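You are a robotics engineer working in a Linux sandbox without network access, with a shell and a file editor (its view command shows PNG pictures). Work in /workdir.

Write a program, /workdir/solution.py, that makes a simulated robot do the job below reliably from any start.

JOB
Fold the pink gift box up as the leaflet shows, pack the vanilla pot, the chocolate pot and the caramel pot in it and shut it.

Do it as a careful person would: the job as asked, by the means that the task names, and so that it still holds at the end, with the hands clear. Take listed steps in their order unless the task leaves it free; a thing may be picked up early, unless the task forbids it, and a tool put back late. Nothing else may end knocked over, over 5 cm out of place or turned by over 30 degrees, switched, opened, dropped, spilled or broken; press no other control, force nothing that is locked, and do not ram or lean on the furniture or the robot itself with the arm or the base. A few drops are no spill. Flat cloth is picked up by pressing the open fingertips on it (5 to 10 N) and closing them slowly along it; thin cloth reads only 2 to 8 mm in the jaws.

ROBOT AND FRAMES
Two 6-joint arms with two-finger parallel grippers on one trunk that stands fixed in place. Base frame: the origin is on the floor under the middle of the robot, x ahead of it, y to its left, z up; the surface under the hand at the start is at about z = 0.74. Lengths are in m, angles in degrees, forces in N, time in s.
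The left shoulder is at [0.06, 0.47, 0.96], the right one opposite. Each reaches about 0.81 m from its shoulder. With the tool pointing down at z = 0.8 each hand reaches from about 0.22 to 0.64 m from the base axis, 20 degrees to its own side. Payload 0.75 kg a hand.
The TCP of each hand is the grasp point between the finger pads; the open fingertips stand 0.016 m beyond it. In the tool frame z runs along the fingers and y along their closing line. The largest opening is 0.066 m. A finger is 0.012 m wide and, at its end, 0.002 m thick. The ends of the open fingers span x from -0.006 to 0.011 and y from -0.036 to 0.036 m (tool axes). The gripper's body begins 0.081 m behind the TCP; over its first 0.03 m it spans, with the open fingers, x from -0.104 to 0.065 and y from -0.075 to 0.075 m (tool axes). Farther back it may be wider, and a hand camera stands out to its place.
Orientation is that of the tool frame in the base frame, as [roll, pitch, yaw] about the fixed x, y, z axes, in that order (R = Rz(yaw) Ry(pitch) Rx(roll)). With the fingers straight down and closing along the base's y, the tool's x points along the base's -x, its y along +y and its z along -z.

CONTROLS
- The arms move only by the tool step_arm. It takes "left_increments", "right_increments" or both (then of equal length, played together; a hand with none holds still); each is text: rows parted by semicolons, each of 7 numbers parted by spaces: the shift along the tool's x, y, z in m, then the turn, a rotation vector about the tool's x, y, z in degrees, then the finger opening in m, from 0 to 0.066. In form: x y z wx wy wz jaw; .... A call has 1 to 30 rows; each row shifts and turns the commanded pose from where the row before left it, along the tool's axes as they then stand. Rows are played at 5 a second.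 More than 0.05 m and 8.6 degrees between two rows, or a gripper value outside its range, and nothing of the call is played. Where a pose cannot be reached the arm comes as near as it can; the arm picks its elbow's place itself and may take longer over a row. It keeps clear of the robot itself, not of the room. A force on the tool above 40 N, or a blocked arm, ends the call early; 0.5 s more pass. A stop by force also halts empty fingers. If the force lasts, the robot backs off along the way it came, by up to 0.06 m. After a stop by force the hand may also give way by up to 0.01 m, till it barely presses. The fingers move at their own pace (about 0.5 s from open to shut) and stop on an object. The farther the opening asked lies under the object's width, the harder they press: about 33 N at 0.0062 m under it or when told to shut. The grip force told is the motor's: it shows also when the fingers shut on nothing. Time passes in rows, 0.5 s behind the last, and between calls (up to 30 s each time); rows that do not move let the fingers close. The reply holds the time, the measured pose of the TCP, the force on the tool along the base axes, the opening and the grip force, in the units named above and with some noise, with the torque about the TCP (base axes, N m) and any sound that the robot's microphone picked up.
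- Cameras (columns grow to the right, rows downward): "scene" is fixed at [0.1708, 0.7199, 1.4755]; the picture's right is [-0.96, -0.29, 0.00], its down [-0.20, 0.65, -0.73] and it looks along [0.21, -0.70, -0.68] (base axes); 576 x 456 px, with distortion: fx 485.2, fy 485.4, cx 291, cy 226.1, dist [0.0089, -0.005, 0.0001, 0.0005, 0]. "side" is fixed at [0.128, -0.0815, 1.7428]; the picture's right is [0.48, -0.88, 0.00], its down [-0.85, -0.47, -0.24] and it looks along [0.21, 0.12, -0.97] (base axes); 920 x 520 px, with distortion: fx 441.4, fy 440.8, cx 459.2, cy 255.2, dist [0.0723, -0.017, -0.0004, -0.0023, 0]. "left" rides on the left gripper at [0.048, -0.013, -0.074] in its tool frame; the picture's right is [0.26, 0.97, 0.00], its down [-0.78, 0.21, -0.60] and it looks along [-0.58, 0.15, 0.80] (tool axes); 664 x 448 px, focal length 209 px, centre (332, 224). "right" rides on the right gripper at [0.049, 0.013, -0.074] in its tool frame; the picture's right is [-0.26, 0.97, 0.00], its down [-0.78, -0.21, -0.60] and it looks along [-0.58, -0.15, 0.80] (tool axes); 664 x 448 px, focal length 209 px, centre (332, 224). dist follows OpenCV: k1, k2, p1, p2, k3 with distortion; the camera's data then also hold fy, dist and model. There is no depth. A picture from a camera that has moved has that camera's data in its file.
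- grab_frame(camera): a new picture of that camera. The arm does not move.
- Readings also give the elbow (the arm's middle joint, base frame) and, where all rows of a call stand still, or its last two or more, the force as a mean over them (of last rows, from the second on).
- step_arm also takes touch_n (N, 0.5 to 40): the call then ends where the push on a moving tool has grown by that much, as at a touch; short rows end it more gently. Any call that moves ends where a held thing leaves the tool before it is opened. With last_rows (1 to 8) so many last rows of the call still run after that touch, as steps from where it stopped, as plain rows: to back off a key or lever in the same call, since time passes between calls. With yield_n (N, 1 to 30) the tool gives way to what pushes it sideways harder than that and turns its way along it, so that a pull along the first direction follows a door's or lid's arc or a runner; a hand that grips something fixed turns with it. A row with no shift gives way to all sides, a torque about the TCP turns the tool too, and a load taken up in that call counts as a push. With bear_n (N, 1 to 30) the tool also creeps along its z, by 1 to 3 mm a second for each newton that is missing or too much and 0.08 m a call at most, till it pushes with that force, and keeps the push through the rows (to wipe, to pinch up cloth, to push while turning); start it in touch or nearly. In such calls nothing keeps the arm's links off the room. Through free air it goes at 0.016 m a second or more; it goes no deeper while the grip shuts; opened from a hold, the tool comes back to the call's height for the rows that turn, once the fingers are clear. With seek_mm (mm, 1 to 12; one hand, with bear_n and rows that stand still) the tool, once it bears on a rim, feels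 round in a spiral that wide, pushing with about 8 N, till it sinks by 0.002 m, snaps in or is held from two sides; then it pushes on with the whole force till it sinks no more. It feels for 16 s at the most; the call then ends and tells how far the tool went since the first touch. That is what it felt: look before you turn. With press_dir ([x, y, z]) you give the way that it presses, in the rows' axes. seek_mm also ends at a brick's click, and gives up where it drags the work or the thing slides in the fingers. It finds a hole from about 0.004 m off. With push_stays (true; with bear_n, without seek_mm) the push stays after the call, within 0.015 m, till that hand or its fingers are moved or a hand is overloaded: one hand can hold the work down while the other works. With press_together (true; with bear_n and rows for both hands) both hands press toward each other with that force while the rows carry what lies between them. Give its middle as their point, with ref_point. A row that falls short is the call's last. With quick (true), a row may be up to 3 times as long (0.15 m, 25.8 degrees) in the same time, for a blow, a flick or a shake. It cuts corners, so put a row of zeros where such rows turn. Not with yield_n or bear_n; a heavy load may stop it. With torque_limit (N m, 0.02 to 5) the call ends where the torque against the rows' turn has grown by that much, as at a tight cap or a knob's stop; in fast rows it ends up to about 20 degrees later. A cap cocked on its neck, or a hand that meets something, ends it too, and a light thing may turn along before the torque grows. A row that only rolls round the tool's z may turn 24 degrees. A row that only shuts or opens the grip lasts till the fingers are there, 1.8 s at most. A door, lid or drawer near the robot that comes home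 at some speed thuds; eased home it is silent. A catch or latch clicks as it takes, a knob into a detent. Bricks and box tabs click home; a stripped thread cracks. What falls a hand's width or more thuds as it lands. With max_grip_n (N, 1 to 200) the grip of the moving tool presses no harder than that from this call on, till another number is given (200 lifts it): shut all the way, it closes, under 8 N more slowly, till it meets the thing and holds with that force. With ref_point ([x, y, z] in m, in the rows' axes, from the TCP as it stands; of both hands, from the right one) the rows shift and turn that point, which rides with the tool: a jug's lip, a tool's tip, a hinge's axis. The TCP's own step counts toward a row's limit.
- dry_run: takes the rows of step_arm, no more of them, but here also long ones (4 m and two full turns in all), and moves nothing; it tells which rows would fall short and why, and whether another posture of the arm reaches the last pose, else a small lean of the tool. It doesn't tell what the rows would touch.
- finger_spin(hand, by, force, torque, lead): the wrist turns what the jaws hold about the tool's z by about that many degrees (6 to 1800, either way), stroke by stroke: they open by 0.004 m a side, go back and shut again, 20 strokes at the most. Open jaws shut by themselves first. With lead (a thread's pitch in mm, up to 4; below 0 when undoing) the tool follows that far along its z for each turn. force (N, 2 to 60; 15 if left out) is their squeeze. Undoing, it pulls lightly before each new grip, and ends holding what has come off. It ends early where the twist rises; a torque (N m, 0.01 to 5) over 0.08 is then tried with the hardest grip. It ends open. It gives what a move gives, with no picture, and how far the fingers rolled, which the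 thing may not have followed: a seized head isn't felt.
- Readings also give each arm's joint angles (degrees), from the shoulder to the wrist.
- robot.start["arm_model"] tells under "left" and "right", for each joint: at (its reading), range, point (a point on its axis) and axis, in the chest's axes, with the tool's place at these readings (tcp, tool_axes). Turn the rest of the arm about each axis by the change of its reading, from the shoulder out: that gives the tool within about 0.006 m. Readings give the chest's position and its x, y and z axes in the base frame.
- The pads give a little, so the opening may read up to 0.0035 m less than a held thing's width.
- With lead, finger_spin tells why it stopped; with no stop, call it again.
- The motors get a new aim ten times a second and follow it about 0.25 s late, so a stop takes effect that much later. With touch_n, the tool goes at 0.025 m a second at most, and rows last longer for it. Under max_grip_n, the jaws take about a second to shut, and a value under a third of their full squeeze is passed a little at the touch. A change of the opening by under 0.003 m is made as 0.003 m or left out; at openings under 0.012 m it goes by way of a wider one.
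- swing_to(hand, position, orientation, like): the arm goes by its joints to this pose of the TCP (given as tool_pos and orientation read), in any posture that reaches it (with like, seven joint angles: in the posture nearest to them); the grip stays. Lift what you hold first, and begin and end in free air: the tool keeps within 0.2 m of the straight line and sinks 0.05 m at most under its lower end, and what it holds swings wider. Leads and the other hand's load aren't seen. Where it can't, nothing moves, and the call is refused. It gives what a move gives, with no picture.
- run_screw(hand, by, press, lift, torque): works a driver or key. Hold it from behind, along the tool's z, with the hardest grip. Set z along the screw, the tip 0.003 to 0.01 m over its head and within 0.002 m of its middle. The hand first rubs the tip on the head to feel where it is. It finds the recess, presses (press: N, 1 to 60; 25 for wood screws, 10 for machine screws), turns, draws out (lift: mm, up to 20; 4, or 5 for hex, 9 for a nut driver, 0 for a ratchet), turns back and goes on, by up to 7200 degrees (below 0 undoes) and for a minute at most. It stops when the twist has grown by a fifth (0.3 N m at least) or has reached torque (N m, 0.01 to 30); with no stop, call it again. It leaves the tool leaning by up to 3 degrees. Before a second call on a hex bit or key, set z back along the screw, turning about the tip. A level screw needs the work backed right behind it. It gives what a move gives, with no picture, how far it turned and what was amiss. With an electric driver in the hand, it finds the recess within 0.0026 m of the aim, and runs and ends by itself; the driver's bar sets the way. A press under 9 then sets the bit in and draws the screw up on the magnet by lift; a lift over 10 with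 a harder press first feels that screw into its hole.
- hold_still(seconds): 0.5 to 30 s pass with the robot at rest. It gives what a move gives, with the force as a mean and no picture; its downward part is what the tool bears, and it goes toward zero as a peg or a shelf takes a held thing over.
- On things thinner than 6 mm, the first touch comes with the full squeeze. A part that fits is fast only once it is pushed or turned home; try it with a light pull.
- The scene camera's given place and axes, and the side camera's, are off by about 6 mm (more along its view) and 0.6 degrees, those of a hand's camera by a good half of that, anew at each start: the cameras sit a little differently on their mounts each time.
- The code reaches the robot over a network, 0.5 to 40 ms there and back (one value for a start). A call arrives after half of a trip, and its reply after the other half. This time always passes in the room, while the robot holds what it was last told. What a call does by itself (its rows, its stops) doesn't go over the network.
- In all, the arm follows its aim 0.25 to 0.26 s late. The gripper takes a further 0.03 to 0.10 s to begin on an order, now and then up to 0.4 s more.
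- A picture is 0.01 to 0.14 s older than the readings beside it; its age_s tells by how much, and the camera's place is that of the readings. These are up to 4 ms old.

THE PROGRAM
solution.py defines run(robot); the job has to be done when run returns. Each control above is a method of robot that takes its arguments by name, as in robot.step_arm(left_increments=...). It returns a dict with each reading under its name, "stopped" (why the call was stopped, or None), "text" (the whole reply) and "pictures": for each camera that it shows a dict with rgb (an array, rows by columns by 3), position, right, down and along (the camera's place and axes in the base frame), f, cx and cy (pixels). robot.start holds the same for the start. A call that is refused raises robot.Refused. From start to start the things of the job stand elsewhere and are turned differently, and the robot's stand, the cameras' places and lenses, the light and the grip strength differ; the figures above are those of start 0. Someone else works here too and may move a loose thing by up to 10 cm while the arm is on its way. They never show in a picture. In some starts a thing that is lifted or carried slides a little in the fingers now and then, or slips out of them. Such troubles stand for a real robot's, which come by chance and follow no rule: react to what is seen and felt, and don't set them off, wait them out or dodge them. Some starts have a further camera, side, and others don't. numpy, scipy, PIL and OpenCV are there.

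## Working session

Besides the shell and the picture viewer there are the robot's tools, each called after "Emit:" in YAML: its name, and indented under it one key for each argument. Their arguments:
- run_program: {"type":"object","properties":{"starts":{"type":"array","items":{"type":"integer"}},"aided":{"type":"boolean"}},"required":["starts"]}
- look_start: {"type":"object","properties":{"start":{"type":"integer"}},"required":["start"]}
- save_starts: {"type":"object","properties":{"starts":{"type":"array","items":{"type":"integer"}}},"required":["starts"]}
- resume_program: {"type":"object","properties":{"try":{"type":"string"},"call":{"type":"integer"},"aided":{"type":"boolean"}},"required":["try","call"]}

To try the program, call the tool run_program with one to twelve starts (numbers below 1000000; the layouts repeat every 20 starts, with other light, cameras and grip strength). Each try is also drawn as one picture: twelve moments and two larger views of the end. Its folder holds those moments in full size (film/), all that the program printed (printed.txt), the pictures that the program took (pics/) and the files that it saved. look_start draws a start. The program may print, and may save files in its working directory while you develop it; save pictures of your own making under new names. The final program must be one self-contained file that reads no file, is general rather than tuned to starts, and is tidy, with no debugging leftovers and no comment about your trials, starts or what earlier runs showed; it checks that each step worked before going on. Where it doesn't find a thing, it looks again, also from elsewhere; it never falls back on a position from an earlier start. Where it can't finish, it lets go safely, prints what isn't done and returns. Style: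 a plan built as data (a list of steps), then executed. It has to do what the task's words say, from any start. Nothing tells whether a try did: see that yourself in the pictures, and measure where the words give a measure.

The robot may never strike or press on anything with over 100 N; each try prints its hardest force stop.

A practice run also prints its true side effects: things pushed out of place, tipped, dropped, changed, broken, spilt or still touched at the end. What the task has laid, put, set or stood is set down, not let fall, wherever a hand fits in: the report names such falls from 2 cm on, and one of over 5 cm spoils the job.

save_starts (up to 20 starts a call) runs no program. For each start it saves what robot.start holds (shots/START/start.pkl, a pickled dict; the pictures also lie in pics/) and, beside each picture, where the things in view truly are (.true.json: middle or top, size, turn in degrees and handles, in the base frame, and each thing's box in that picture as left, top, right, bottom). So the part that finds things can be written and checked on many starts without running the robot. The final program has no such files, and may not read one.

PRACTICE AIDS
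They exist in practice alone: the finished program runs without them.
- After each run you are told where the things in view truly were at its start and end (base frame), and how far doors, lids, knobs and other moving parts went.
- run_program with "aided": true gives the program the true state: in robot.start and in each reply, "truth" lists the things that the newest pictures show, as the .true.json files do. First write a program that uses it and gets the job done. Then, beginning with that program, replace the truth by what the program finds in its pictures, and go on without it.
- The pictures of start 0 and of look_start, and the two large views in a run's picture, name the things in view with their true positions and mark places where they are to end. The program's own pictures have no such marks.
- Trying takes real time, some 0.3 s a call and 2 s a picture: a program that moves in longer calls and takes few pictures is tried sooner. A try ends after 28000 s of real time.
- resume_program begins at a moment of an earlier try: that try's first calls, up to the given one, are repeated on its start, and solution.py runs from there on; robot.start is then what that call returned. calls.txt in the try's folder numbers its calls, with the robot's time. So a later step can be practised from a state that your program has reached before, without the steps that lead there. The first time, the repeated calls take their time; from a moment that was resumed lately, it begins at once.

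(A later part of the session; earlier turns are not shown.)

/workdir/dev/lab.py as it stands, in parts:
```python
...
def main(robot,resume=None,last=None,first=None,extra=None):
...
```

Emit:
resume_program:
  try: "091_start4"
  call: 2
  aided: true

```text
start 4: the program ran to its end; ended at 6 s after 6 calls; force stops 0; side effects: none; picture: runs/093_start4/film.png
truly, at the start (base frame, m): pink gift box middle [0.351, 0.177, 0.741], turned -87.0 degrees; vanilla pot middle [0.343, -0.139, 0.771], turned -116.0 degrees; pink gift box inside top [0.355, 0.177, 0.742], turned -87.0 degrees; chocolate pot middle [0.43, -0.16, 0.771], turned -104.0 degrees; caramel pot middle [0.517, -0.182, 0.771], turned -92.0 degrees; pink gift box front wall middle [0.272, 0.172, 0.741], turned to 0.0 degrees (shut 90.0, open 0.0); pink gift box right outer wall middle [0.358, 0.043, 0.741], turned to -0.0 degrees (shut 90.0, open 0.0); pink gift box right front ear middle [0.281, 0.047, 0.741], turned to -0.0 degrees (shut 90.0, open 0.0); pink gift box back wall middle [0.43, 0.181, 0.741], turned to -0.0 degrees (shut 90.0, open 0.0); pink gift box right wall top middle [0.36, 0.013, 0.741], turned to -0.0 degrees (shut 90.0, open 0.0); pink gift box right back ear middle [0.435, 0.056, 0.741], turned to 0.0 degrees (shut 90.0, open 0.0); pink gift box right inner wall middle [0.362, -0.017, 0.741], turned to -0.0 degrees (shut 90.0, open 0.0); pink gift box left front ear middle [0.266, 0.298, 0.741], turned to -0.0 degrees (shut 90.0, open 0.0); pink gift box left outer wall middle [0.343, 0.311, 0.741], turned to -0.0 degrees (shut 90.0, open 0.0); pink gift box lid middle [0.507, 0.186, 0.741], turned to -0.0 degrees (shut 90.0, open 0.0);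 pink gift box left back ear middle [0.421, 0.307, 0.741], turned to 0.0 degrees (shut 90.0, open 0.0)
truly, at the end (base frame, m): pink gift box middle [0.351, 0.177, 0.741], turned -87.0 degrees; vanilla pot middle [0.343, -0.139, 0.771], turned -116.0 degrees; pink gift box inside top [0.355, 0.177, 0.742], turned -87.0 degrees; chocolate pot middle [0.43, -0.16, 0.771], turned -104.0 degrees; caramel pot middle [0.517, -0.182, 0.771], turned -92.0 degrees; pink gift box front wall middle [0.272, 0.172, 0.741], turned to 0.0 degrees (shut 90.0, open 0.0); pink gift box right outer wall middle [0.358, 0.043, 0.741], turned to -0.0 degrees (shut 90.0, open 0.0); pink gift box right front ear middle [0.281, 0.047, 0.741], turned to -0.0 degrees (shut 90.0, open 0.0); pink gift box back wall middle [0.43, 0.181, 0.741], turned to -0.0 degrees (shut 90.0, open 0.0); pink gift box right wall top middle [0.36, 0.013, 0.741], turned to -0.0 degrees (shut 90.0, open 0.0); pink gift box right back ear middle [0.435, 0.056, 0.741], turned to 0.0 degrees (shut 90.0, open 0.0); pink gift box right inner wall middle [0.362, -0.017, 0.741], turned to -0.0 degrees (shut 90.0, open 0.0); pink gift box left front ear middle [0.266, 0.298, 0.741], turned to -0.0 degrees (shut 90.0, open 0.0); pink gift box left outer wall middle [0.343, 0.311, 0.741], turned to -0.0 degrees (shut 90.0, open 0.0); pink gift box lid middle [0.507, 0.186, 0.741], turned to -0.0 degrees (shut 90.0, open 0.0); pink gift box left back ear middle [0.421, 0.307, 0.741], turned to 0.0 degrees (shut 90.0, open 0.0)
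truly, parts that move: pink gift box front wall turns from 90 (shut) to 0 (open) degrees: 0 at the start, 0 to 0 on the way, 0 at the end; pink gift box right outer wall turns from 90 (shut) to 0 (open) degrees: -0 at the start, -0 to -0 on the way, -0 at the end; pink gift box right front ear turns from 90 (shut) to 0 (open) degrees: -0 at the start, -0 to -0 on the way, -0 at the end; pink gift box back wall turns from 90 (shut) to 0 (open) degrees: -0 at the start, -0 to -0 on the way, -0 at the end; pink gift box right wall top turns from 90 (shut) to 0 (open) degrees: -0 at the start, -0 to -0 on the way, -0 at the end; pink gift box right back ear turns from 90 (shut) to 0 (open) degrees: 0 at the start, 0 to 0 on the way, 0 at the end; pink gift box right inner wall turns from 90 (shut) to 0 (open) degrees: -0 at the start, -0 to -0 on the way, -0 at the end; pink gift box left front ear turns from 90 (shut) to 0 (open) degrees: -0 at the start, -0 to -0 on the way, -0 at the end
```

```bash
cd /workdir; grep == runs/092*/out.txt runs/093*/out.txt
```

```text
runs/092_start0/out.txt:== STEP 0 find the blank @ 2 09:32
runs/092_start0/out.txt:== STEP 1 find the pots @ 5 09:37
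runs/092_start0/out.txt:== END @ 6 09:42
runs/093_start4/out.txt:== STEP 0 find the blank @ 2 10:25
runs/093_start4/out.txt:== STEP 1 find the pots @ 5 10:32
runs/093_start4/out.txt:== END @ 6 10:37
```

```bash
cd /workdir; cat > solution.py <<'EOF'
import sys; sys.path.insert(0,'/workdir/dev')
import lab
def run(robot): lab.main(robot)
EOF
```

```text
(no output)
```

Emit:
run_program:
  starts: [8,9,10,11,12,13,14,15,16,17,18,19]
  aided: true

```text
start 8: the program ran to its end; ended at 1127 s after 480 calls; force stops 0; side effects: none; picture: runs/094_start8/film.png
truly, at the start (base frame, m): pink gift box middle [0.313, 0.146, 0.741], turned -102.0 degrees; vanilla pot middle [0.302, -0.168, 0.771], turned -112.0 degrees; pink gift box inside top [0.316, 0.145, 0.742], turned -102.0 degrees; chocolate pot middle [0.391, -0.183, 0.771], turned -100.0 degrees; caramel pot middle [0.48, -0.198, 0.771], turned -88.0 degrees; pot board middle [0.391, -0.183, 0.745], turned -100.0 degrees; pink gift box right outer wall middle [0.285, 0.015, 0.741], turned to -0.0 degrees (shut 90.0, open 0.0); pink gift box right front ear middle [0.211, 0.039, 0.741], turned to -0.0 degrees (shut 90.0, open 0.0); pink gift box front wall middle [0.235, 0.162, 0.741], turned to 0.0 degrees (shut 90.0, open 0.0); pink gift box right wall top middle [0.279, -0.015, 0.741], turned to -0.0 degrees (shut 90.0, open 0.0); pink gift box right inner wall middle [0.273, -0.044, 0.741], turned to -0.0 degrees (shut 90.0, open 0.0); pink gift box right back ear middle [0.363, 0.007, 0.741], turned to 0.0 degrees (shut 90.0, open 0.0); pink gift box back wall middle [0.39, 0.13, 0.741], turned to -0.0 degrees (shut 90.0, open 0.0); pink gift box right lid wing middle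 [0.443, -0.002, 0.741], turned to 0.0 degrees (shut 90.0, open 0.0); pink gift box lid middle [0.466, 0.114, 0.741], turned to -0.0 degrees (shut 90.0, open 0.0); pink gift box left front ear middle [0.262, 0.285, 0.741], turned to -0.0 degrees (shut 90.0, open 0.0)
truly, at the end (base frame, m): pink gift box middle [0.319, 0.063, 0.741], turned -87.0 degrees; vanilla pot middle [0.32, 0.104, 0.763], turned -109.0 degrees; pink gift box inside top [0.323, 0.063, 0.742], turned -87.0 degrees; chocolate pot middle [0.322, 0.052, 0.763], turned -97.0 degrees; caramel pot middle [0.323, 0.001, 0.763], turned -84.0 degrees; pink gift box right wall top middle [0.324, -0.041, 0.797], turned to 85.9 degrees (shut 90.0, open 0.0); pink gift box right outer wall middle [0.324, -0.043, 0.769], turned to 89.5 degrees (shut 90.0, open 0.0); pink gift box right lid wing middle [0.323, -0.035, 0.774], turned to 88.9 degrees (shut 90.0, open 0.0); pink gift box right front ear middle [0.294, -0.042, 0.768], turned to 89.4 degrees (shut 90.0, open 0.0); pink gift box right inner wall middle [0.324, -0.038, 0.77], turned to 93.4 degrees (shut 90.0, open 0.0); pot board middle [0.391, -0.183, 0.745], turned -100.0 degrees; pink gift box left wall top middle [0.315, 0.167, 0.797], turned to 93.8 degrees (shut 90.0, open 0.0); pink gift box lid middle [0.319, 0.063, 0.795], turned to 91.0 degrees (shut 90.0, open 0.0); pink gift box left outer wall middle [0.314, 0.169, 0.769], turned to 89.5 degrees (shut 90.0, open 0.0); pink gift box left inner wall middle [0.315, 0.164, 0.769], turned to 85.4 degrees (shut 90.0, open 0.0); pink gift box left lid wing middle [0.314, 0.161, 0.774], turned to 88.9 degrees (shut 90.0, open 0.0)
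truly, parts that move: pink gift box right outer wall turns from 90 (shut) to 0 (open) degrees: -0 at the start, -0.7 to 90.5 on the way, 89.5 at the end; pink gift box right front ear turns from 90 (shut) to 0 (open) degrees: -0 at the start, -17.3 to 149.6 on the way, 89.4 at the end; pink gift box front wall turns from 90 (shut) to 0 (open) degrees: 0 at the start, 0 to 145.6 on the way, 89.1 at the end; pink gift box right wall top turns from 90 (shut) to 0 (open) degrees: -0 at the start, -1.8 to 88.6 on the way, 85.9 at the end; pink gift box right inner wall turns from 90 (shut) to 0 (open) degrees: -0 at the start, -0 to 127.9 on the way, 93.4 at the end; pink gift box right back ear turns from 90 (shut) to 0 (open) degrees: 0 at the start, -1.2 to 149 on the way, 89.5 at the end; pink gift box back wall turns from 90 (shut) to 0 (open) degrees: -0 at the start, -0.1 to 144.8 on the way, 91.4 at the end; pink gift box right lid wing turns from 90 (shut) to 0 (open) degrees: 0 at the start, -0.6 to 115.1 on the way, 88.9 at the end
  lock the left end wall: stopped in row 6 (left hand): the held thing left the tool; the commanded pose is now the measured one
  put the tuck flap inside the front wall: not folded far enough: lid

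start 9: the program ran to its end; ended at 994 s after 449 calls; force stops 0; side effects: none; picture: runs/094_start9/film.png
truly, at the start (base frame, m): pink gift box middle [0.357, 0.144, 0.741], turned -98.0 degrees; vanilla pot middle [0.311, -0.142, 0.771], turned -118.0 degrees; pink gift box inside top [0.361, 0.143, 0.742], turned -98.0 degrees; chocolate pot middle [0.397, -0.166, 0.771], turned -106.0 degrees; caramel pot middle [0.484, -0.19, 0.771], turned -94.0 degrees; pink gift box front wall middle [0.279, 0.156, 0.741], turned to 0.0 degrees (shut 90.0, open 0.0); pink gift box right outer wall middle [0.337, 0.011, 0.741], turned to -0.0 degrees (shut 90.0, open 0.0); pink gift box back wall middle [0.435, 0.132, 0.741], turned to -0.0 degrees (shut 90.0, open 0.0); pink gift box right front ear middle [0.262, 0.031, 0.741], turned to -0.0 degrees (shut 90.0, open 0.0); pink gift box right wall top middle [0.332, -0.019, 0.741], turned to -0.0 degrees (shut 90.0, open 0.0); pink gift box right back ear middle [0.415, 0.008, 0.741], turned to 0.0 degrees (shut 90.0, open 0.0); pink gift box right inner wall middle [0.328, -0.048, 0.741], turned to -0.0 degrees (shut 90.0, open 0.0); pink gift box left front ear middle [0.299, 0.28, 0.741], turned to -0.0 degrees (shut 90.0, open 0.0); pink gift box left outer wall middle [0.376, 0.276, 0.741], turned to -0.0 degrees (shut 90.0, open 0.0); pink gift box lid middle [0.512, 0.121, 0.741], turned to -0.0 degrees (shut 90.0, open 0.0); pink gift box left back ear middle [0.452, 0.257, 0.741], turned to 0.0 degrees (shut 90.0, open 0.0)
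truly, at the end (base frame, m): pink gift box middle [0.336, 0.064, 0.741], turned -89.0 degrees; vanilla pot middle [0.339, 0.117, 0.763], turned -115.0 degrees; pink gift box inside top [0.34, 0.064, 0.742], turned -89.0 degrees; chocolate pot middle [0.339, 0.063, 0.763], turned -102.0 degrees; caramel pot middle [0.34, 0.011, 0.763], turned -91.0 degrees; pink gift box right wall top middle [0.338, -0.039, 0.797], turned to 95.2 degrees (shut 90.0, open 0.0); pink gift box right outer wall middle [0.338, -0.042, 0.769], turned to 89.5 degrees (shut 90.0, open 0.0); pink gift box right lid wing middle [0.337, -0.034, 0.774], turned to 88.9 degrees (shut 90.0, open 0.0); pink gift box right inner wall middle [0.338, -0.037, 0.769], turned to 84.0 degrees (shut 90.0, open 0.0); pot board middle [0.397, -0.166, 0.745], turned -106.0 degrees; pink gift box right back ear middle [0.366, -0.039, 0.767], turned to 89.5 degrees (shut 90.0, open 0.0); pink gift box left wall top middle [0.335, 0.168, 0.797], turned to 87.2 degrees (shut 90.0, open 0.0); pink gift box lid middle [0.336, 0.064, 0.795], turned to 91.0 degrees (shut 90.0, open 0.0); pink gift box left outer wall middle [0.335, 0.17, 0.769], turned to 89.5 degrees (shut 90.0, open 0.0); pink gift box left front ear middle [0.306, 0.168, 0.768], turned to 89.4 degrees (shut 90.0, open 0.0); pink gift box front wall middle [0.285, 0.064, 0.769], turned to 89.1 degrees (shut 90.0, open 0.0)
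truly, parts that move: pink gift box front wall turns from 90 (shut) to 0 (open) degrees: 0 at the start, 0 to 147 on the way, 89.1 at the end; pink gift box right outer wall turns from 90 (shut) to 0 (open) degrees: -0 at the start, -0.2 to 90.5 on the way, 89.5 at the end; pink gift box back wall turns from 90 (shut) to 0 (open) degrees: -0 at the start, -0.1 to 145.2 on the way, 91.4 at the end; pink gift box right front ear turns from 90 (shut) to 0 (open) degrees: -0 at the start, -21.7 to 150.3 on the way, 89.4 at the end; pink gift box right wall top turns from 90 (shut) to 0 (open) degrees: -0 at the start, -1.2 to 96.9 on the way, 95.2 at the end; pink gift box right back ear turns from 90 (shut) to 0 (open) degrees: 0 at the start, -1.2 to 151 on the way, 89.5 at the end; pink gift box right inner wall turns from 90 (shut) to 0 (open) degrees: -0 at the start, -0.1 to 137.9 on the way, 84 at the end; pink gift box left front ear turns from 90 (shut) to 0 (open) degrees: -0 at the start, -21.7 to 146.9 on the way, 89.4 at the end
  lock the left end wall: stopped in row 6 (left hand): the held thing left the tool; the commanded pose is now the measured one

start 10: the program ran to its end; ended at 994 s after 437 calls; force stops 0; side effects: none; picture: runs/094_start10/film.png
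truly, at the start (base frame, m): pink gift box middle [0.313, 0.194, 0.741], turned -77.0 degrees; vanilla pot middle [0.329, -0.191, 0.771], turned -95.0 degrees; pink gift box inside top [0.317, 0.195, 0.742], turned -77.0 degrees; chocolate pot middle [0.418, -0.18, 0.771], turned -83.0 degrees; caramel pot middle [0.507, -0.17, 0.771], turned -71.0 degrees; pot board middle [0.418, -0.18, 0.745], turned -83.0 degrees; pink gift box right outer wall middle [0.344, 0.064, 0.741], turned to -0.0 degrees (shut 90.0, open 0.0); pink gift box right back ear middle [0.417, 0.089, 0.741], turned to 0.0 degrees (shut 90.0, open 0.0); pink gift box back wall middle [0.39, 0.212, 0.741], turned to -0.0 degrees (shut 90.0, open 0.0); pink gift box right wall top middle [0.351, 0.034, 0.741], turned to -0.0 degrees (shut 90.0, open 0.0); pink gift box right front ear middle [0.266, 0.054, 0.741], turned to -0.0 degrees (shut 90.0, open 0.0); pink gift box front wall middle [0.236, 0.176, 0.741], turned to 0.0 degrees (shut 90.0, open 0.0); pink gift box right inner wall middle [0.357, 0.005, 0.741], turned to -0.0 degrees (shut 90.0, open 0.0); pink gift box right lid wing middle [0.494, 0.115, 0.741], turned to 0.0 degrees (shut 90.0, open 0.0); pink gift box lid middle [0.466, 0.23, 0.741], turned to -0.0 degrees (shut 90.0, open 0.0); pink gift box left outer wall middle [0.283, 0.325, 0.741], turned to -0.0 degrees (shut 90.0, open 0.0)
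truly, at the end (base frame, m): pink gift box middle [0.336, 0.07, 0.741], turned -93.0 degrees; vanilla pot middle [0.341, 0.119, 0.763], turned -96.0 degrees; pink gift box inside top [0.34, 0.07, 0.742], turned -93.0 degrees; chocolate pot middle [0.338, 0.068, 0.763], turned -83.0 degrees; caramel pot middle [0.334, 0.015, 0.763], turned -71.0 degrees; pink gift box right wall top middle [0.33, -0.033, 0.797], turned to 94.9 degrees (shut 90.0, open 0.0); pink gift box right outer wall middle [0.33, -0.035, 0.769], turned to 89.5 degrees (shut 90.0, open 0.0); pink gift box right lid wing middle [0.33, -0.027, 0.774], turned to 88.9 degrees (shut 90.0, open 0.0); pink gift box right inner wall middle [0.331, -0.03, 0.769], turned to 84.4 degrees (shut 90.0, open 0.0); pink gift box right front ear middle [0.301, -0.032, 0.768], turned to 89.4 degrees (shut 90.0, open 0.0); pink gift box right back ear middle [0.359, -0.034, 0.767], turned to 89.5 degrees (shut 90.0, open 0.0); pot board middle [0.418, -0.18, 0.745], turned -83.0 degrees; pink gift box left wall top middle [0.341, 0.174, 0.797], turned to 88.5 degrees (shut 90.0, open 0.0); pink gift box left outer wall middle [0.341, 0.176, 0.769], turned to 89.5 degrees (shut 90.0, open 0.0); pink gift box left front ear middle [0.311, 0.175, 0.768], turned to 89.4 degrees (shut 90.0, open 0.0); pink gift box lid middle [0.335, 0.07, 0.795], turned to 91.1 degrees (shut 90.0, open 0.0)
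truly, parts that move: pink gift box right outer wall turns from 90 (shut) to 0 (open) degrees: -0 at the start, -0.2 to 90.6 on the way, 89.5 at the end; pink gift box right back ear turns from 90 (shut) to 0 (open) degrees: 0 at the start, -1.3 to 151.5 on the way, 89.5 at the end; pink gift box back wall turns from 90 (shut) to 0 (open) degrees: -0 at the start, -0 to 145.2 on the way, 91.2 at the end; pink gift box right wall top turns from 90 (shut) to 0 (open) degrees: -0 at the start, -1.4 to 97.9 on the way, 94.9 at the end; pink gift box right front ear turns from 90 (shut) to 0 (open) degrees: -0 at the start, -24.4 to 149.5 on the way, 89.4 at the end; pink gift box front wall turns from 90 (shut) to 0 (open) degrees: 0 at the start, 0 to 148 on the way, 89.2 at the end; pink gift box right inner wall turns from 90 (shut) to 0 (open) degrees: -0 at the start, -0 to 137.7 on the way, 84.4 at the end; pink gift box right lid wing turns from 90 (shut) to 0 (open) degrees: 0 at the start, -1.6 to 114.2 on the way, 88.9 at the end
  start the front wall: not folded far enough: front

start 11: the program ran to its end; ended at 1183 s after 525 calls; force stops 0; side effects: none; picture: runs/094_start11/film.png
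truly, at the start (base frame, m): pink gift box middle [0.304, 0.18, 0.741], turned -110.0 degrees; vanilla pot middle [0.298, -0.179, 0.771], turned -100.0 degrees; pink gift box inside top [0.308, 0.179, 0.742], turned -110.0 degrees; chocolate pot middle [0.388, -0.176, 0.771], turned -88.0 degrees; caramel pot middle [0.478, -0.173, 0.771], turned -76.0 degrees; pot board middle [0.388, -0.176, 0.745], turned -88.0 degrees; pink gift box right inner wall middle [0.238, -0.002, 0.741], turned to -0.0 degrees (shut 90.0, open 0.0); pink gift box back wall middle [0.378, 0.153, 0.741], turned to -0.0 degrees (shut 90.0, open 0.0); pink gift box right back ear middle [0.334, 0.036, 0.741], turned to 0.0 degrees (shut 90.0, open 0.0); pink gift box right lid wing middle [0.412, 0.015, 0.741], turned to 0.0 degrees (shut 90.0, open 0.0); pink gift box right wall top middle [0.248, 0.026, 0.741], turned to -0.0 degrees (shut 90.0, open 0.0); pink gift box front wall middle [0.23, 0.207, 0.741], turned to 0.0 degrees (shut 90.0, open 0.0); pink gift box right outer wall middle [0.258, 0.055, 0.741], turned to -0.0 degrees (shut 90.0, open 0.0); pink gift box lid middle [0.451, 0.127, 0.741], turned to -0.0 degrees (shut 90.0, open 0.0); pink gift box right front ear middle [0.188, 0.089, 0.741], turned to -0.0 degrees (shut 90.0, open 0.0); pink gift box left back ear middle [0.42, 0.272, 0.741], turned to 0.0 degrees (shut 90.0, open 0.0)
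truly, at the end (base frame, m): pink gift box middle [0.348, 0.062, 0.741], turned -85.0 degrees; vanilla pot middle [0.345, 0.109, 0.763], turned -96.0 degrees; pink gift box inside top [0.352, 0.062, 0.742], turned -85.0 degrees; chocolate pot middle [0.348, 0.06, 0.763], turned -84.0 degrees; caramel pot middle [0.353, 0.002, 0.763], turned -72.0 degrees; pink gift box right wall top middle [0.356, -0.041, 0.797], turned to 94.0 degrees (shut 90.0, open 0.0); pink gift box right front ear middle [0.327, -0.044, 0.768], turned to 89.4 degrees (shut 90.0, open 0.0); pink gift box right outer wall middle [0.356, -0.044, 0.769], turned to 89.5 degrees (shut 90.0, open 0.0); pink gift box right lid wing middle [0.355, -0.036, 0.774], turned to 88.9 degrees (shut 90.0, open 0.0); pot board middle [0.388, -0.176, 0.745], turned -88.0 degrees; pink gift box right inner wall middle [0.356, -0.039, 0.769], turned to 85.3 degrees (shut 90.0, open 0.0); pink gift box right back ear middle [0.384, -0.039, 0.767], turned to 89.5 degrees (shut 90.0, open 0.0); pink gift box left wall top middle [0.34, 0.165, 0.797], turned to 87.2 degrees (shut 90.0, open 0.0); pink gift box lid middle [0.348, 0.062, 0.795], turned to 91.5 degrees (shut 90.0, open 0.0); pink gift box front wall middle [0.297, 0.058, 0.769], turned to 89.2 degrees (shut 90.0, open 0.0); pink gift box left outer wall middle [0.339, 0.168, 0.769], turned to 89.5 degrees (shut 90.0, open 0.0)
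truly, parts that move: pink gift box right inner wall turns from 90 (shut) to 0 (open) degrees: -0 at the start, -0 to 135.4 on the way, 85.3 at the end; pink gift box back wall turns from 90 (shut) to 0 (open) degrees: -0 at the start, -0 to 145.6 on the way, 90.9 at the end; pink gift box right back ear turns from 90 (shut) to 0 (open) degrees: 0 at the start, -1.3 to 146.4 on the way, 89.5 at the end; pink gift box right lid wing turns from 90 (shut) to 0 (open) degrees: 0 at the start, 0 to 114.6 on the way, 88.9 at the end; pink gift box right wall top turns from 90 (shut) to 0 (open) degrees: -0 at the start, -1.7 to 97.1 on the way, 94 at the end; pink gift box front wall turns from 90 (shut) to 0 (open) degrees: 0 at the start, 0 to 147.4 on the way, 89.2 at the end; pink gift box right outer wall turns from 90 (shut) to 0 (open) degrees: -0 at the start, -0.4 to 90.5 on the way, 89.5 at the end; pink gift box lid turns from 90 (shut) to 0 (open) degrees: -0 at the start, -67.2 to 91.5 on the way, 91.5 at the end
  start the front wall: not folded far enough: front
  lock the right end wall: stopped in row 6 (right hand): the held thing left the tool; the commanded pose is now the measured one
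  lock the left end wall: the tab has not clicked

start 12: the program ran to its end; ended at 1203 s after 504 calls; force stops 0; side effects: none; picture: runs/094_start12/film.png
truly, at the start (base frame, m): pink gift box middle [0.332, 0.143, 0.741], turned -79.0 degrees; vanilla pot middle [0.33, -0.176, 0.771], turned -95.0 degrees; pink gift box inside top [0.335, 0.144, 0.742], turned -79.0 degrees; chocolate pot middle [0.42, -0.165, 0.771], turned -83.0 degrees; caramel pot middle [0.509, -0.155, 0.771], turned -71.0 degrees; pot board middle [0.42, -0.165, 0.745], turned -83.0 degrees; pink gift box front wall middle [0.254, 0.129, 0.741], turned to 0.0 degrees (shut 90.0, open 0.0); pink gift box back wall middle [0.409, 0.158, 0.741], turned to -0.0 degrees (shut 90.0, open 0.0); pink gift box left outer wall middle [0.307, 0.275, 0.741], turned to -0.0 degrees (shut 90.0, open 0.0); pink gift box left front ear middle [0.233, 0.252, 0.741], turned to -0.0 degrees (shut 90.0, open 0.0); pink gift box right inner wall middle [0.367, -0.048, 0.741], turned to -0.0 degrees (shut 90.0, open 0.0); pink gift box left back ear middle [0.385, 0.281, 0.741], turned to 0.0 degrees (shut 90.0, open 0.0); pink gift box left wall top middle [0.302, 0.305, 0.741], turned to -0.0 degrees (shut 90.0, open 0.0); pink gift box right outer wall middle [0.356, 0.011, 0.741], turned to -0.0 degrees (shut 90.0, open 0.0); pink gift box right front ear middle [0.279, 0.005, 0.741], turned to -0.0 degrees (shut 90.0, open 0.0); pink gift box right wall top middle [0.362, -0.018, 0.741], turned to -0.0 degrees (shut 90.0, open 0.0)
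truly, at the end (base frame, m): pink gift box middle [0.329, 0.061, 0.741], turned -95.0 degrees; vanilla pot middle [0.337, 0.112, 0.763], turned -99.0 degrees; pink gift box inside top [0.333, 0.061, 0.742], turned -95.0 degrees; chocolate pot middle [0.333, 0.061, 0.763], turned -86.0 degrees; caramel pot middle [0.329, 0.007, 0.763], turned -75.0 degrees; pink gift box right wall top middle [0.321, -0.042, 0.797], turned to 94.0 degrees (shut 90.0, open 0.0); pink gift box right outer wall middle [0.32, -0.044, 0.769], turned to 89.5 degrees (shut 90.0, open 0.0); pink gift box right lid wing middle [0.321, -0.036, 0.774], turned to 88.9 degrees (shut 90.0, open 0.0); pink gift box right inner wall middle [0.321, -0.039, 0.769], turned to 85.3 degrees (shut 90.0, open 0.0); pink gift box right front ear middle [0.291, -0.039, 0.768], turned to 89.5 degrees (shut 90.0, open 0.0); pink gift box right back ear middle [0.349, -0.044, 0.767], turned to 89.5 degrees (shut 90.0, open 0.0); pot board middle [0.42, -0.165, 0.745], turned -83.0 degrees; pink gift box lid middle [0.329, 0.061, 0.795], turned to 91.0 degrees (shut 90.0, open 0.0); pink gift box left wall top middle [0.338, 0.165, 0.797], turned to 93.1 degrees (shut 90.0, open 0.0); pink gift box left front ear middle [0.309, 0.167, 0.768], turned to 89.4 degrees (shut 90.0, open 0.0); pink gift box left outer wall middle [0.338, 0.167, 0.769], turned to 89.5 degrees (shut 90.0, open 0.0)
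truly, parts that move: pink gift box front wall turns from 90 (shut) to 0 (open) degrees: 0 at the start, 0 to 148.2 on the way, 89.1 at the end; pink gift box back wall turns from 90 (shut) to 0 (open) degrees: -0 at the start, -0.1 to 144.2 on the way, 91.4 at the end; pink gift box left outer wall turns from 90 (shut) to 0 (open) degrees: -0 at the start, -2.4 to 90.5 on the way, 89.5 at the end; pink gift box left front ear turns from 90 (shut) to 0 (open) degrees: -0 at the start, -25.1 to 168.9 on the way, 89.4 at the end; pink gift box right inner wall turns from 90 (shut) to 0 (open) degrees: -0 at the start, -0.1 to 134.8 on the way, 85.3 at the end; pink gift box left back ear turns from 90 (shut) to 0 (open) degrees: 0 at the start, -8.1 to 144 on the way, 89.5 at the end; pink gift box left wall top turns from 90 (shut) to 0 (open) degrees: -0 at the start, -2.1 to 96.1 on the way, 93.1 at the end; pink gift box right outer wall turns from 90 (shut) to 0 (open) degrees: -0 at the start, -0.2 to 90.5 on the way, 89.5 at the end
  start the front wall: not folded far enough: front
  lock the right end wall: stopped in row 6 (right hand): the held thing left the tool; the commanded pose is now the measured one
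  lock the left end wall: stopped in row 6 (left hand): the held thing left the tool; the commanded pose is now the measured one
  lock the left end wall: stopped in row 6 (left hand): the held thing left the tool; the commanded pose is now the measured one

start 13: the program ran to its end; ended at 1128 s after 484 calls; force stops 0; side effects: chocolate pot was let fall 3 cm into its place; picture: runs/094_start13/film.png
truly, at the start (base frame, m): pink gift box middle [0.334, 0.161, 0.741], turned -109.0 degrees; vanilla pot middle [0.351, -0.203, 0.771], turned -89.0 degrees; pink gift box inside top [0.337, 0.16, 0.742], turned -109.0 degrees; chocolate pot middle [0.438, -0.182, 0.771], turned -77.0 degrees; caramel pot middle [0.526, -0.162, 0.771], turned -65.0 degrees; pot board middle [0.438, -0.182, 0.745], turned -77.0 degrees; pink gift box right inner wall middle [0.27, -0.022, 0.741], turned to -0.0 degrees (shut 90.0, open 0.0); pink gift box back wall middle [0.408, 0.135, 0.741], turned to -0.0 degrees (shut 90.0, open 0.0); pink gift box right wall top middle [0.279, 0.006, 0.741], turned to -0.0 degrees (shut 90.0, open 0.0); pink gift box right outer wall middle [0.289, 0.034, 0.741], turned to -0.0 degrees (shut 90.0, open 0.0); pink gift box right back ear middle [0.365, 0.017, 0.741], turned to 0.0 degrees (shut 90.0, open 0.0); pink gift box front wall middle [0.259, 0.187, 0.741], turned to 0.0 degrees (shut 90.0, open 0.0); pink gift box right front ear middle [0.219, 0.068, 0.741], turned to -0.0 degrees (shut 90.0, open 0.0); pink gift box right lid wing middle [0.444, -0.003, 0.741], turned to 0.0 degrees (shut 90.0, open 0.0); pink gift box lid middle [0.482, 0.109, 0.741], turned to -0.0 degrees (shut 90.0, open 0.0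); pink gift box left back ear middle [0.448, 0.254, 0.741], turned to 0.0 degrees (shut 90.0, open 0.0)
truly, at the end (base frame, m): pink gift box middle [0.307, 0.002, 0.741], turned -104.0 degrees; vanilla pot middle [0.325, 0.072, 0.763], turned -96.0 degrees; pink gift box inside top [0.311, 0.001, 0.742], turned -104.0 degrees; chocolate pot middle [0.311, 0.015, 0.763], turned -91.0 degrees; caramel pot middle [0.293, -0.048, 0.763], turned -73.0 degrees; pink gift box right lid wing middle [0.279, -0.093, 0.81], turned to 87.9 degrees (shut 90.0, open 0.0); pink gift box right wall top middle [0.282, -0.099, 0.797], turned to 94.6 degrees (shut 90.0, open 0.0); pink gift box right outer wall middle [0.281, -0.101, 0.769], turned to 89.5 degrees (shut 90.0, open 0.0); pink gift box right inner wall middle [0.283, -0.096, 0.769], turned to 84.7 degrees (shut 90.0, open 0.0); pink gift box lid middle [0.316, -0.001, 0.826], turned to 52.5 degrees (shut 90.0, open 0.0); pink gift box right front ear middle [0.254, -0.092, 0.767], turned to 89.4 degrees (shut 90.0, open 0.0); pink gift box tuck flap middle [0.257, 0.014, 0.841], turned to 71.4 degrees (shut 90.0, open 0.0); pink gift box back wall middle [0.356, -0.01, 0.769], turned to 91.4 degrees (shut 90.0, open 0.0); pot board middle [0.438, -0.182, 0.745], turned -77.0 degrees; pink gift box front wall middle [0.257, 0.014, 0.769], turned to 89.7 degrees (shut 90.0, open 0.0); pink gift box left lid wing middle [0.326, 0.098, 0.81], turned to 87.9 degrees (shut 90.0, open 0.0)
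truly, parts that move: pink gift box right inner wall turns from 90 (shut) to 0 (open) degrees: -0 at the start, -0 to 138 on the way, 84.7 at the end; pink gift box back wall turns from 90 (shut) to 0 (open) degrees: -0 at the start, -0 to 146.6 on the way, 91.4 at the end; pink gift box right wall top turns from 90 (shut) to 0 (open) degrees: -0 at the start, -1.6 to 97 on the way, 94.6 at the end; pink gift box right outer wall turns from 90 (shut) to 0 (open) degrees: -0 at the start, -0.2 to 90.5 on the way, 89.5 at the end; pink gift box right back ear turns from 90 (shut) to 0 (open) degrees: 0 at the start, -1.3 to 149.1 on the way, 89.4 at the end; pink gift box front wall turns from 90 (shut) to 0 (open) degrees: 0 at the start, 0 to 149.9 on the way, 89.7 at the end; pink gift box right front ear turns from 90 (shut) to 0 (open) degrees: -0 at the start, -27.7 to 151.5 on the way, 89.4 at the end; pink gift box right lid wing turns from 90 (shut) to 0 (open) degrees: 0 at the start, -0.8 to 115.9 on the way, 87.9 at the end
  put the tuck flap inside the front wall: not folded far enough: tuck
  put the tuck flap inside the front wall: not folded far enough: lid, tuck
  put the tuck flap inside the front wall: the box keeps moving

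start 14: the program ran to its end; ended at 994 s after 454 calls; force stops 1, the hardest at 40 N; side effects: none; picture: runs/094_start14/film.png
truly, at the start (base frame, m): pink gift box middle [0.329, 0.191, 0.741], turned -113.0 degrees; vanilla pot middle [0.308, -0.147, 0.771], turned -122.0 degrees; pink gift box inside top [0.333, 0.19, 0.742], turned -113.0 degrees; chocolate pot middle [0.392, -0.178, 0.771], turned -110.0 degrees; caramel pot middle [0.477, -0.209, 0.771], turned -98.0 degrees; pot board middle [0.392, -0.178, 0.745], turned -110.0 degrees; pink gift box back wall middle [0.402, 0.16, 0.741], turned to -0.0 degrees (shut 90.0, open 0.0); pink gift box front wall middle [0.257, 0.222, 0.741], turned to 0.0 degrees (shut 90.0, open 0.0); pink gift box right outer wall middle [0.276, 0.068, 0.741], turned to -0.0 degrees (shut 90.0, open 0.0); pink gift box right inner wall middle [0.253, 0.013, 0.741], turned to -0.0 degrees (shut 90.0, open 0.0); pink gift box right back ear middle [0.351, 0.045, 0.741], turned to 0.0 degrees (shut 90.0, open 0.0); pink gift box right lid wing middle [0.428, 0.02, 0.741], turned to 0.0 degrees (shut 90.0, open 0.0); pink gift box right front ear middle [0.209, 0.106, 0.741], turned to -0.0 degrees (shut 90.0, open 0.0); pink gift box right wall top middle [0.264, 0.04, 0.741], turned to -0.0 degrees (shut 90.0, open 0.0); pink gift box lid middle [0.473, 0.129, 0.741], turned to -0.0 degrees (shut 90.0, open 0.0); pink gift box left outer wall middle [0.382, 0.314, 0.741], turned to -0.0 degrees (shut 90.0, open 0.0)
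truly, at the end (base frame, m): pink gift box middle [0.34, 0.068, 0.741], turned -88.0 degrees; vanilla pot middle [0.34, 0.119, 0.763], turned -117.0 degrees; pink gift box inside top [0.344, 0.068, 0.742], turned -88.0 degrees; chocolate pot middle [0.341, 0.067, 0.763], turned -104.0 degrees; caramel pot middle [0.342, 0.011, 0.763], turned -98.0 degrees; pink gift box right wall top middle [0.343, -0.036, 0.797], turned to 95.1 degrees (shut 90.0, open 0.0); pink gift box right front ear middle [0.313, -0.036, 0.768], turned to 89.4 degrees (shut 90.0, open 0.0); pink gift box right outer wall middle [0.343, -0.038, 0.769], turned to 89.5 degrees (shut 90.0, open 0.0); pink gift box right lid wing middle [0.342, -0.03, 0.774], turned to 88.9 degrees (shut 90.0, open 0.0); pot board middle [0.392, -0.178, 0.745], turned -110.0 degrees; pink gift box right inner wall middle [0.343, -0.033, 0.769], turned to 84.2 degrees (shut 90.0, open 0.0); pink gift box right back ear middle [0.371, -0.035, 0.767], turned to 89.5 degrees (shut 90.0, open 0.0); pink gift box left wall top middle [0.337, 0.172, 0.797], turned to 94.2 degrees (shut 90.0, open 0.0); pink gift box left outer wall middle [0.337, 0.174, 0.769], turned to 89.5 degrees (shut 90.0, open 0.0); pink gift box lid middle [0.34, 0.068, 0.795], turned to 91.0 degrees (shut 90.0, open 0.0); pink gift box left front ear middle [0.308, 0.171, 0.768], turned to 89.4 degrees (shut 90.0, open 0.0)
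truly, parts that move: pink gift box back wall turns from 90 (shut) to 0 (open) degrees: -0 at the start, -0 to 145 on the way, 91.4 at the end; pink gift box front wall turns from 90 (shut) to 0 (open) degrees: 0 at the start, 0 to 147.8 on the way, 89.1 at the end; pink gift box right outer wall turns from 90 (shut) to 0 (open) degrees: -0 at the start, -0.2 to 90.5 on the way, 89.5 at the end; pink gift box right inner wall turns from 90 (shut) to 0 (open) degrees: -0 at the start, -0 to 137.5 on the way, 84.2 at the end; pink gift box right back ear turns from 90 (shut) to 0 (open) degrees: 0 at the start, -1.3 to 150.3 on the way, 89.5 at the end; pink gift box right lid wing turns from 90 (shut) to 0 (open) degrees: 0 at the start, -0.8 to 115.4 on the way, 88.9 at the end; pink gift box right front ear turns from 90 (shut) to 0 (open) degrees: -0 at the start, -23.8 to 152.3 on the way, 89.4 at the end; pink gift box right wall top turns from 90 (shut) to 0 (open) degrees: -0 at the start, -0.4 to 96.9 on the way, 95.1 at the end
  raise the left end wall: stopped in row 1 (left hand): the force on the tool passed its limit at 40 N (the readings are from after the stop); the commanded pose is now the measured one
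  pack the caramel pot: stopped in row 6 (right hand): the held thing left the tool; the commanded pose is now the measured one

start 15: the program ran to its end; ended at 991 s after 439 calls; force stops 0; side effects: none; picture: runs/094_start15/film.png
truly, at the start (base frame, m): pink gift box middle [0.317, 0.161, 0.741], turned -86.0 degrees; vanilla pot middle [0.325, -0.169, 0.771], turned -106.0 degrees; pink gift box inside top [0.321, 0.161, 0.742], turned -86.0 degrees; chocolate pot middle [0.414, -0.175, 0.771], turned -94.0 degrees; caramel pot middle [0.504, -0.181, 0.771], turned -82.0 degrees; pot board middle [0.414, -0.175, 0.745], turned -94.0 degrees; pink gift box back wall middle [0.396, 0.166, 0.741], turned to -0.0 degrees (shut 90.0, open 0.0); pink gift box lid middle [0.474, 0.171, 0.741], turned to -0.0 degrees (shut 90.0, open 0.0); pink gift box left back ear middle [0.386, 0.291, 0.741], turned to 0.0 degrees (shut 90.0, open 0.0); pink gift box left outer wall middle [0.308, 0.294, 0.741], turned to -0.0 degrees (shut 90.0, open 0.0); pink gift box front wall middle [0.239, 0.156, 0.741], turned to 0.0 degrees (shut 90.0, open 0.0); pink gift box left lid wing middle [0.467, 0.289, 0.741], turned to 0.0 degrees (shut 90.0, open 0.0); pink gift box right back ear middle [0.402, 0.04, 0.741], turned to 0.0 degrees (shut 90.0, open 0.0); pink gift box left wall top middle [0.306, 0.325, 0.741], turned to -0.0 degrees (shut 90.0, open 0.0); pink gift box right outer wall middle [0.326, 0.027, 0.741], turned to -0.0 degrees (shut 90.0, open 0.0); pink gift box right lid wing middle [0.483, 0.053, 0.741], turned to 0.0 degrees (shut 90.0, open 0.0)
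truly, at the end (base frame, m): pink gift box middle [0.339, 0.075, 0.741], turned -88.0 degrees; vanilla pot middle [0.342, 0.143, 0.763], turned -102.0 degrees; pink gift box inside top [0.343, 0.076, 0.742], turned -88.0 degrees; chocolate pot middle [0.348, 0.085, 0.763], turned -97.0 degrees; caramel pot middle [0.342, 0.023, 0.763], turned -79.0 degrees; pink gift box right wall top middle [0.342, -0.028, 0.797], turned to 95.0 degrees (shut 90.0, open 0.0); pink gift box right outer wall middle [0.342, -0.03, 0.769], turned to 89.5 degrees (shut 90.0, open 0.0); pink gift box right front ear middle [0.313, -0.029, 0.768], turned to 89.5 degrees (shut 90.0, open 0.0); pink gift box right lid wing middle [0.342, -0.022, 0.774], turned to 88.9 degrees (shut 90.0, open 0.0); pink gift box right inner wall middle [0.342, -0.025, 0.769], turned to 84.2 degrees (shut 90.0, open 0.0); pot board middle [0.414, -0.175, 0.745], turned -94.0 degrees; pink gift box right back ear middle [0.371, -0.027, 0.767], turned to 89.5 degrees (shut 90.0, open 0.0); pink gift box left wall top middle [0.337, 0.179, 0.797], turned to 89.8 degrees (shut 90.0, open 0.0); pink gift box left outer wall middle [0.337, 0.181, 0.769], turned to 89.5 degrees (shut 90.0, open 0.0); pink gift box left front ear middle [0.307, 0.178, 0.768], turned to 89.4 degrees (shut 90.0, open 0.0); pink gift box left lid wing middle [0.336, 0.173, 0.774], turned to 88.9 degrees (shut 90.0, open 0.0)
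truly, parts that move: pink gift box back wall turns from 90 (shut) to 0 (open) degrees: -0 at the start, -0 to 144.1 on the way, 91.4 at the end; pink gift box lid turns from 90 (shut) to 0 (open) degrees: -0 at the start, -67.1 to 91.2 on the way, 91 at the end; pink gift box left back ear turns from 90 (shut) to 0 (open) degrees: 0 at the start, -7.7 to 142.7 on the way, 89.5 at the end; pink gift box left outer wall turns from 90 (shut) to 0 (open) degrees: -0 at the start, -0.2 to 90.5 on the way, 89.5 at the end; pink gift box front wall turns from 90 (shut) to 0 (open) degrees: 0 at the start, 0 to 149.2 on the way, 89.1 at the end; pink gift box left lid wing turns from 90 (shut) to 0 (open) degrees: 0 at the start, 0 to 115.3 on the way, 88.9 at the end; pink gift box right back ear turns from 90 (shut) to 0 (open) degrees: 0 at the start, -1.3 to 149.9 on the way, 89.5 at the end; pink gift box left wall top turns from 90 (shut) to 0 (open) degrees: -0 at the start, -2.2 to 91.2 on the way, 89.8 at the end
  lock the left end wall: stopped in row 6 (left hand): the held thing left the tool; the commanded pose is now the measured one

start 16: the program ran to its end; ended at 1040 s after 469 calls; force stops 0; side effects: none; picture: runs/094_start16/film.png
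truly, at the start (base frame, m): pink gift box middle [0.309, 0.12, 0.741], turned -73.0 degrees; vanilla pot middle [0.349, -0.175, 0.771], turned -104.0 degrees; pink gift box inside top [0.313, 0.121, 0.742], turned -73.0 degrees; chocolate pot middle [0.439, -0.179, 0.771], turned -92.0 degrees; caramel pot middle [0.529, -0.183, 0.771], turned -80.0 degrees; pink gift box back wall middle [0.384, 0.144, 0.741], turned to -0.0 degrees (shut 90.0, open 0.0); pink gift box front wall middle [0.234, 0.096, 0.741], turned to 0.0 degrees (shut 90.0, open 0.0); pink gift box right outer wall middle [0.349, -0.008, 0.741], turned to -0.0 degrees (shut 90.0, open 0.0); pink gift box right back ear middle [0.42, 0.023, 0.741], turned to 0.0 degrees (shut 90.0, open 0.0); pink gift box lid middle [0.459, 0.167, 0.741], turned to -0.0 degrees (shut 90.0, open 0.0); pink gift box left outer wall middle [0.269, 0.248, 0.741], turned to -0.0 degrees (shut 90.0, open 0.0); pink gift box left back ear middle [0.345, 0.263, 0.741], turned to 0.0 degrees (shut 90.0, open 0.0); pink gift box right front ear middle [0.273, -0.023, 0.741], turned to -0.0 degrees (shut 90.0, open 0.0); pink gift box right wall top middle [0.358, -0.037, 0.741], turned to -0.0 degrees (shut 90.0, open 0.0); pink gift box left front ear middle [0.197, 0.217, 0.741], turned to -0.0 degrees (shut 90.0, open 0.0); pink gift box right inner wall middle [0.367, -0.065, 0.741], turned to -0.0 degrees (shut 90.0, open 0.0)
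truly, at the end (base frame, m): pink gift box middle [0.337, 0.072, 0.741], turned -89.0 degrees; vanilla pot middle [0.337, 0.123, 0.763], turned -100.0 degrees; pink gift box inside top [0.341, 0.072, 0.742], turned -89.0 degrees; chocolate pot middle [0.34, 0.074, 0.763], turned -90.0 degrees; caramel pot middle [0.341, 0.016, 0.763], turned -75.0 degrees; pink gift box right wall top middle [0.339, -0.032, 0.797], turned to 95.1 degrees (shut 90.0, open 0.0); pink gift box right outer wall middle [0.339, -0.034, 0.769], turned to 89.5 degrees (shut 90.0, open 0.0); pink gift box right lid wing middle [0.339, -0.026, 0.774], turned to 88.9 degrees (shut 90.0, open 0.0); pink gift box right front ear middle [0.31, -0.032, 0.768], turned to 89.4 degrees (shut 90.0, open 0.0); pink gift box right inner wall middle [0.339, -0.029, 0.769], turned to 84.1 degrees (shut 90.0, open 0.0); pink gift box right back ear middle [0.368, -0.031, 0.767], turned to 89.5 degrees (shut 90.0, open 0.0); pot board middle [0.439, -0.179, 0.745], turned -92.0 degrees; pink gift box left wall top middle [0.336, 0.175, 0.797], turned to 87.5 degrees (shut 90.0, open 0.0); pink gift box left outer wall middle [0.335, 0.178, 0.769], turned to 89.5 degrees (shut 90.0, open 0.0); pink gift box lid middle [0.337, 0.072, 0.795], turned to 91.0 degrees (shut 90.0, open 0.0); pink gift box left front ear middle [0.306, 0.175, 0.768], turned to 89.4 degrees (shut 90.0, open 0.0)
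truly, parts that move: pink gift box back wall turns from 90 (shut) to 0 (open) degrees: -0 at the start, -0.1 to 143.3 on the way, 91.4 at the end; pink gift box front wall turns from 90 (shut) to 0 (open) degrees: 0 at the start, 0 to 148.1 on the way, 89.1 at the end; pink gift box right outer wall turns from 90 (shut) to 0 (open) degrees: -0 at the start, -0.2 to 90.5 on the way, 89.5 at the end; pink gift box right back ear turns from 90 (shut) to 0 (open) degrees: 0 at the start, -1.3 to 149.7 on the way, 89.5 at the end; pink gift box lid turns from 90 (shut) to 0 (open) degrees: -0 at the start, -66.5 to 91.1 on the way, 91 at the end; pink gift box left outer wall turns from 90 (shut) to 0 (open) degrees: -0 at the start, -0.2 to 90.5 on the way, 89.5 at the end; pink gift box left back ear turns from 90 (shut) to 0 (open) degrees: 0 at the start, -6.4 to 145.8 on the way, 89.5 at the end; pink gift box right front ear turns from 90 (shut) to 0 (open) degrees: -0 at the start, -24.8 to 151.7 on the way, 89.4 at the end
  start the front wall: not folded far enough: front
  start the left wing: not folded far enough: left wing
  lock the left end wall: stopped in row 6 (left hand): the held thing left the tool; the commanded pose is now the measured one

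start 17: the program ran to its end; ended at 1006 s after 460 calls; force stops 0; side effects: none; picture: runs/094_start17/film.png
truly, at the start (base frame, m): pink gift box middle [0.353, 0.125, 0.741], turned -94.0 degrees; vanilla pot middle [0.333, -0.199, 0.771], turned -79.0 degrees; pink gift box inside top [0.357, 0.125, 0.742], turned -94.0 degrees; chocolate pot middle [0.416, -0.165, 0.771], turned -67.0 degrees; caramel pot middle [0.499, -0.13, 0.771], turned -55.0 degrees; pink gift box front wall middle [0.274, 0.131, 0.741], turned to 0.0 degrees (shut 90.0, open 0.0); pink gift box back wall middle [0.432, 0.12, 0.741], turned to -0.0 degrees (shut 90.0, open 0.0); pink gift box right outer wall middle [0.344, -0.008, 0.741], turned to -0.0 degrees (shut 90.0, open 0.0); pink gift box right front ear middle [0.267, 0.005, 0.741], turned to -0.0 degrees (shut 90.0, open 0.0); pink gift box right back ear middle [0.421, -0.005, 0.741], turned to 0.0 degrees (shut 90.0, open 0.0); pink gift box right wall top middle [0.341, -0.039, 0.741], turned to -0.0 degrees (shut 90.0, open 0.0); pot board middle [0.416, -0.165, 0.745], turned -67.0 degrees; pink gift box right inner wall middle [0.339, -0.068, 0.741], turned to -0.0 degrees (shut 90.0, open 0.0); pink gift box left outer wall middle [0.362, 0.259, 0.741], turned to -0.0 degrees (shut 90.0, open 0.0); pink gift box lid middle [0.509, 0.114, 0.741], turned to -0.0 degrees (shut 90.0, open 0.0); pink gift box left front ear middle [0.285, 0.256, 0.741], turned to -0.0 degrees (shut 90.0, open 0.0)
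truly, at the end (base frame, m): pink gift box middle [0.343, 0.07, 0.741], turned -87.0 degrees; vanilla pot middle [0.344, 0.12, 0.763], turned -75.0 degrees; chocolate pot middle [0.343, 0.069, 0.763], turned -63.0 degrees; caramel pot middle [0.346, 0.016, 0.763], turned -35.0 degrees; pink gift box right wall top middle [0.348, -0.033, 0.797], turned to 92.1 degrees (shut 90.0, open 0.0); pink gift box right front ear middle [0.319, -0.035, 0.768], turned to 89.4 degrees (shut 90.0, open 0.0); pink gift box right outer wall middle [0.348, -0.036, 0.769], turned to 89.5 degrees (shut 90.0, open 0.0); pink gift box right lid wing middle [0.348, -0.028, 0.774], turned to 88.9 degrees (shut 90.0, open 0.0); pink gift box right inner wall middle [0.348, -0.031, 0.77], turned to 87.2 degrees (shut 90.0, open 0.0); pot board middle [0.416, -0.165, 0.745], turned -67.0 degrees; pink gift box left wall top middle [0.338, 0.174, 0.797], turned to 87.4 degrees (shut 90.0, open 0.0); pink gift box left outer wall middle [0.338, 0.176, 0.769], turned to 89.5 degrees (shut 90.0, open 0.0); pink gift box left front ear middle [0.309, 0.172, 0.768], turned to 89.4 degrees (shut 90.0, open 0.0); pink gift box left inner wall middle [0.338, 0.171, 0.77], turned to 91.8 degrees (shut 90.0, open 0.0); pink gift box left lid wing middle [0.338, 0.168, 0.774], turned to 88.9 degrees (shut 90.0, open 0.0); pink gift box left back ear middle [0.366, 0.175, 0.767], turned to 89.5 degrees (shut 90.0, open 0.0)
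truly, parts that move: pink gift box front wall turns from 90 (shut) to 0 (open) degrees: 0 at the start, 0 to 148.2 on the way, 89.1 at the end; pink gift box back wall turns from 90 (shut) to 0 (open) degrees: -0 at the start, -0 to 146.6 on the way, 91.4 at the end; pink gift box right outer wall turns from 90 (shut) to 0 (open) degrees: -0 at the start, -0.2 to 90.5 on the way, 89.5 at the end; pink gift box right front ear turns from 90 (shut) to 0 (open) degrees: -0 at the start, -25 to 148 on the way, 89.4 at the end; pink gift box right back ear turns from 90 (shut) to 0 (open) degrees: 0 at the start, -1.5 to 148.7 on the way, 89.4 at the end; pink gift box right wall top turns from 90 (shut) to 0 (open) degrees: -0 at the start, -1.6 to 96.9 on the way, 92.1 at the end; pink gift box right inner wall turns from 90 (shut) to 0 (open) degrees: -0 at the start, -0 to 139.2 on the way, 87.2 at the end; pink gift box left outer wall turns from 90 (shut) to 0 (open) degrees: -0 at the start, -0.9 to 90.5 on the way, 89.5 at the end
  start the left wing: not folded far enough: left wing
  lock the left end wall: stopped in row 6 (left hand): the held thing left the tool; the commanded pose is now the measured one

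start 18: the program ran to its end; ended at 1019 s after 460 calls; force stops 0; side effects: none; picture: runs/094_start18/film.png
truly, at the start (base frame, m): pink gift box middle [0.356, 0.171, 0.741], turned -74.0 degrees; vanilla pot middle [0.351, -0.174, 0.771], turned -95.0 degrees; pink gift box inside top [0.36, 0.172, 0.742], turned -74.0 degrees; chocolate pot middle [0.441, -0.164, 0.771], turned -83.0 degrees; caramel pot middle [0.53, -0.153, 0.771], turned -71.0 degrees; pink gift box front wall middle [0.281, 0.149, 0.741], turned to 0.0 degrees (shut 90.0, open 0.0); pink gift box back wall middle [0.432, 0.193, 0.741], turned to -0.0 degrees (shut 90.0, open 0.0); pink gift box right front ear middle [0.317, 0.028, 0.741], turned to -0.0 degrees (shut 90.0, open 0.0); pink gift box right outer wall middle [0.394, 0.042, 0.741], turned to -0.0 degrees (shut 90.0, open 0.0); pink gift box left front ear middle [0.246, 0.269, 0.741], turned to -0.0 degrees (shut 90.0, open 0.0); pink gift box left outer wall middle [0.318, 0.299, 0.741], turned to -0.0 degrees (shut 90.0, open 0.0); pot board middle [0.441, -0.164, 0.745], turned -83.0 degrees; pink gift box right wall top middle [0.402, 0.013, 0.741], turned to -0.0 degrees (shut 90.0, open 0.0); pink gift box right back ear middle [0.466, 0.072, 0.741], turned to 0.0 degrees (shut 90.0, open 0.0); pink gift box left wall top middle [0.31, 0.328, 0.741], turned to -0.0 degrees (shut 90.0, open 0.0); pink gift box left back ear middle [0.395, 0.313, 0.741], turned to 0.0 degrees (shut 90.0, open 0.0)
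truly, at the end (base frame, m): pink gift box middle [0.339, 0.069, 0.741], turned -89.0 degrees; vanilla pot middle [0.341, 0.121, 0.763], turned -93.0 degrees; chocolate pot middle [0.34, 0.07, 0.763], turned -80.0 degrees; caramel pot middle [0.341, 0.017, 0.763], turned -68.0 degrees; pink gift box right wall top middle [0.34, -0.034, 0.797], turned to 91.4 degrees (shut 90.0, open 0.0); pink gift box right outer wall middle [0.34, -0.037, 0.769], turned to 89.5 degrees (shut 90.0, open 0.0); pink gift box right lid wing middle [0.34, -0.029, 0.774], turned to 88.9 degrees (shut 90.0, open 0.0); pink gift box right back ear middle [0.368, -0.034, 0.767], turned to 89.5 degrees (shut 90.0, open 0.0); pot board middle [0.441, -0.164, 0.745], turned -83.0 degrees; pink gift box left wall top middle [0.337, 0.173, 0.797], turned to 89.1 degrees (shut 90.0, open 0.0); pink gift box left outer wall middle [0.337, 0.175, 0.769], turned to 89.5 degrees (shut 90.0, open 0.0); pink gift box lid middle [0.338, 0.069, 0.795], turned to 91.0 degrees (shut 90.0, open 0.0); pink gift box left front ear middle [0.308, 0.172, 0.768], turned to 89.4 degrees (shut 90.0, open 0.0); pink gift box left inner wall middle [0.337, 0.17, 0.77], turned to 90.2 degrees (shut 90.0, open 0.0); pink gift box left lid wing middle [0.336, 0.167, 0.774], turned to 88.9 degrees (shut 90.0, open 0.0); pink gift box left back ear middle [0.365, 0.173, 0.767], turned to 89.5 degrees (shut 90.0, open 0.0)
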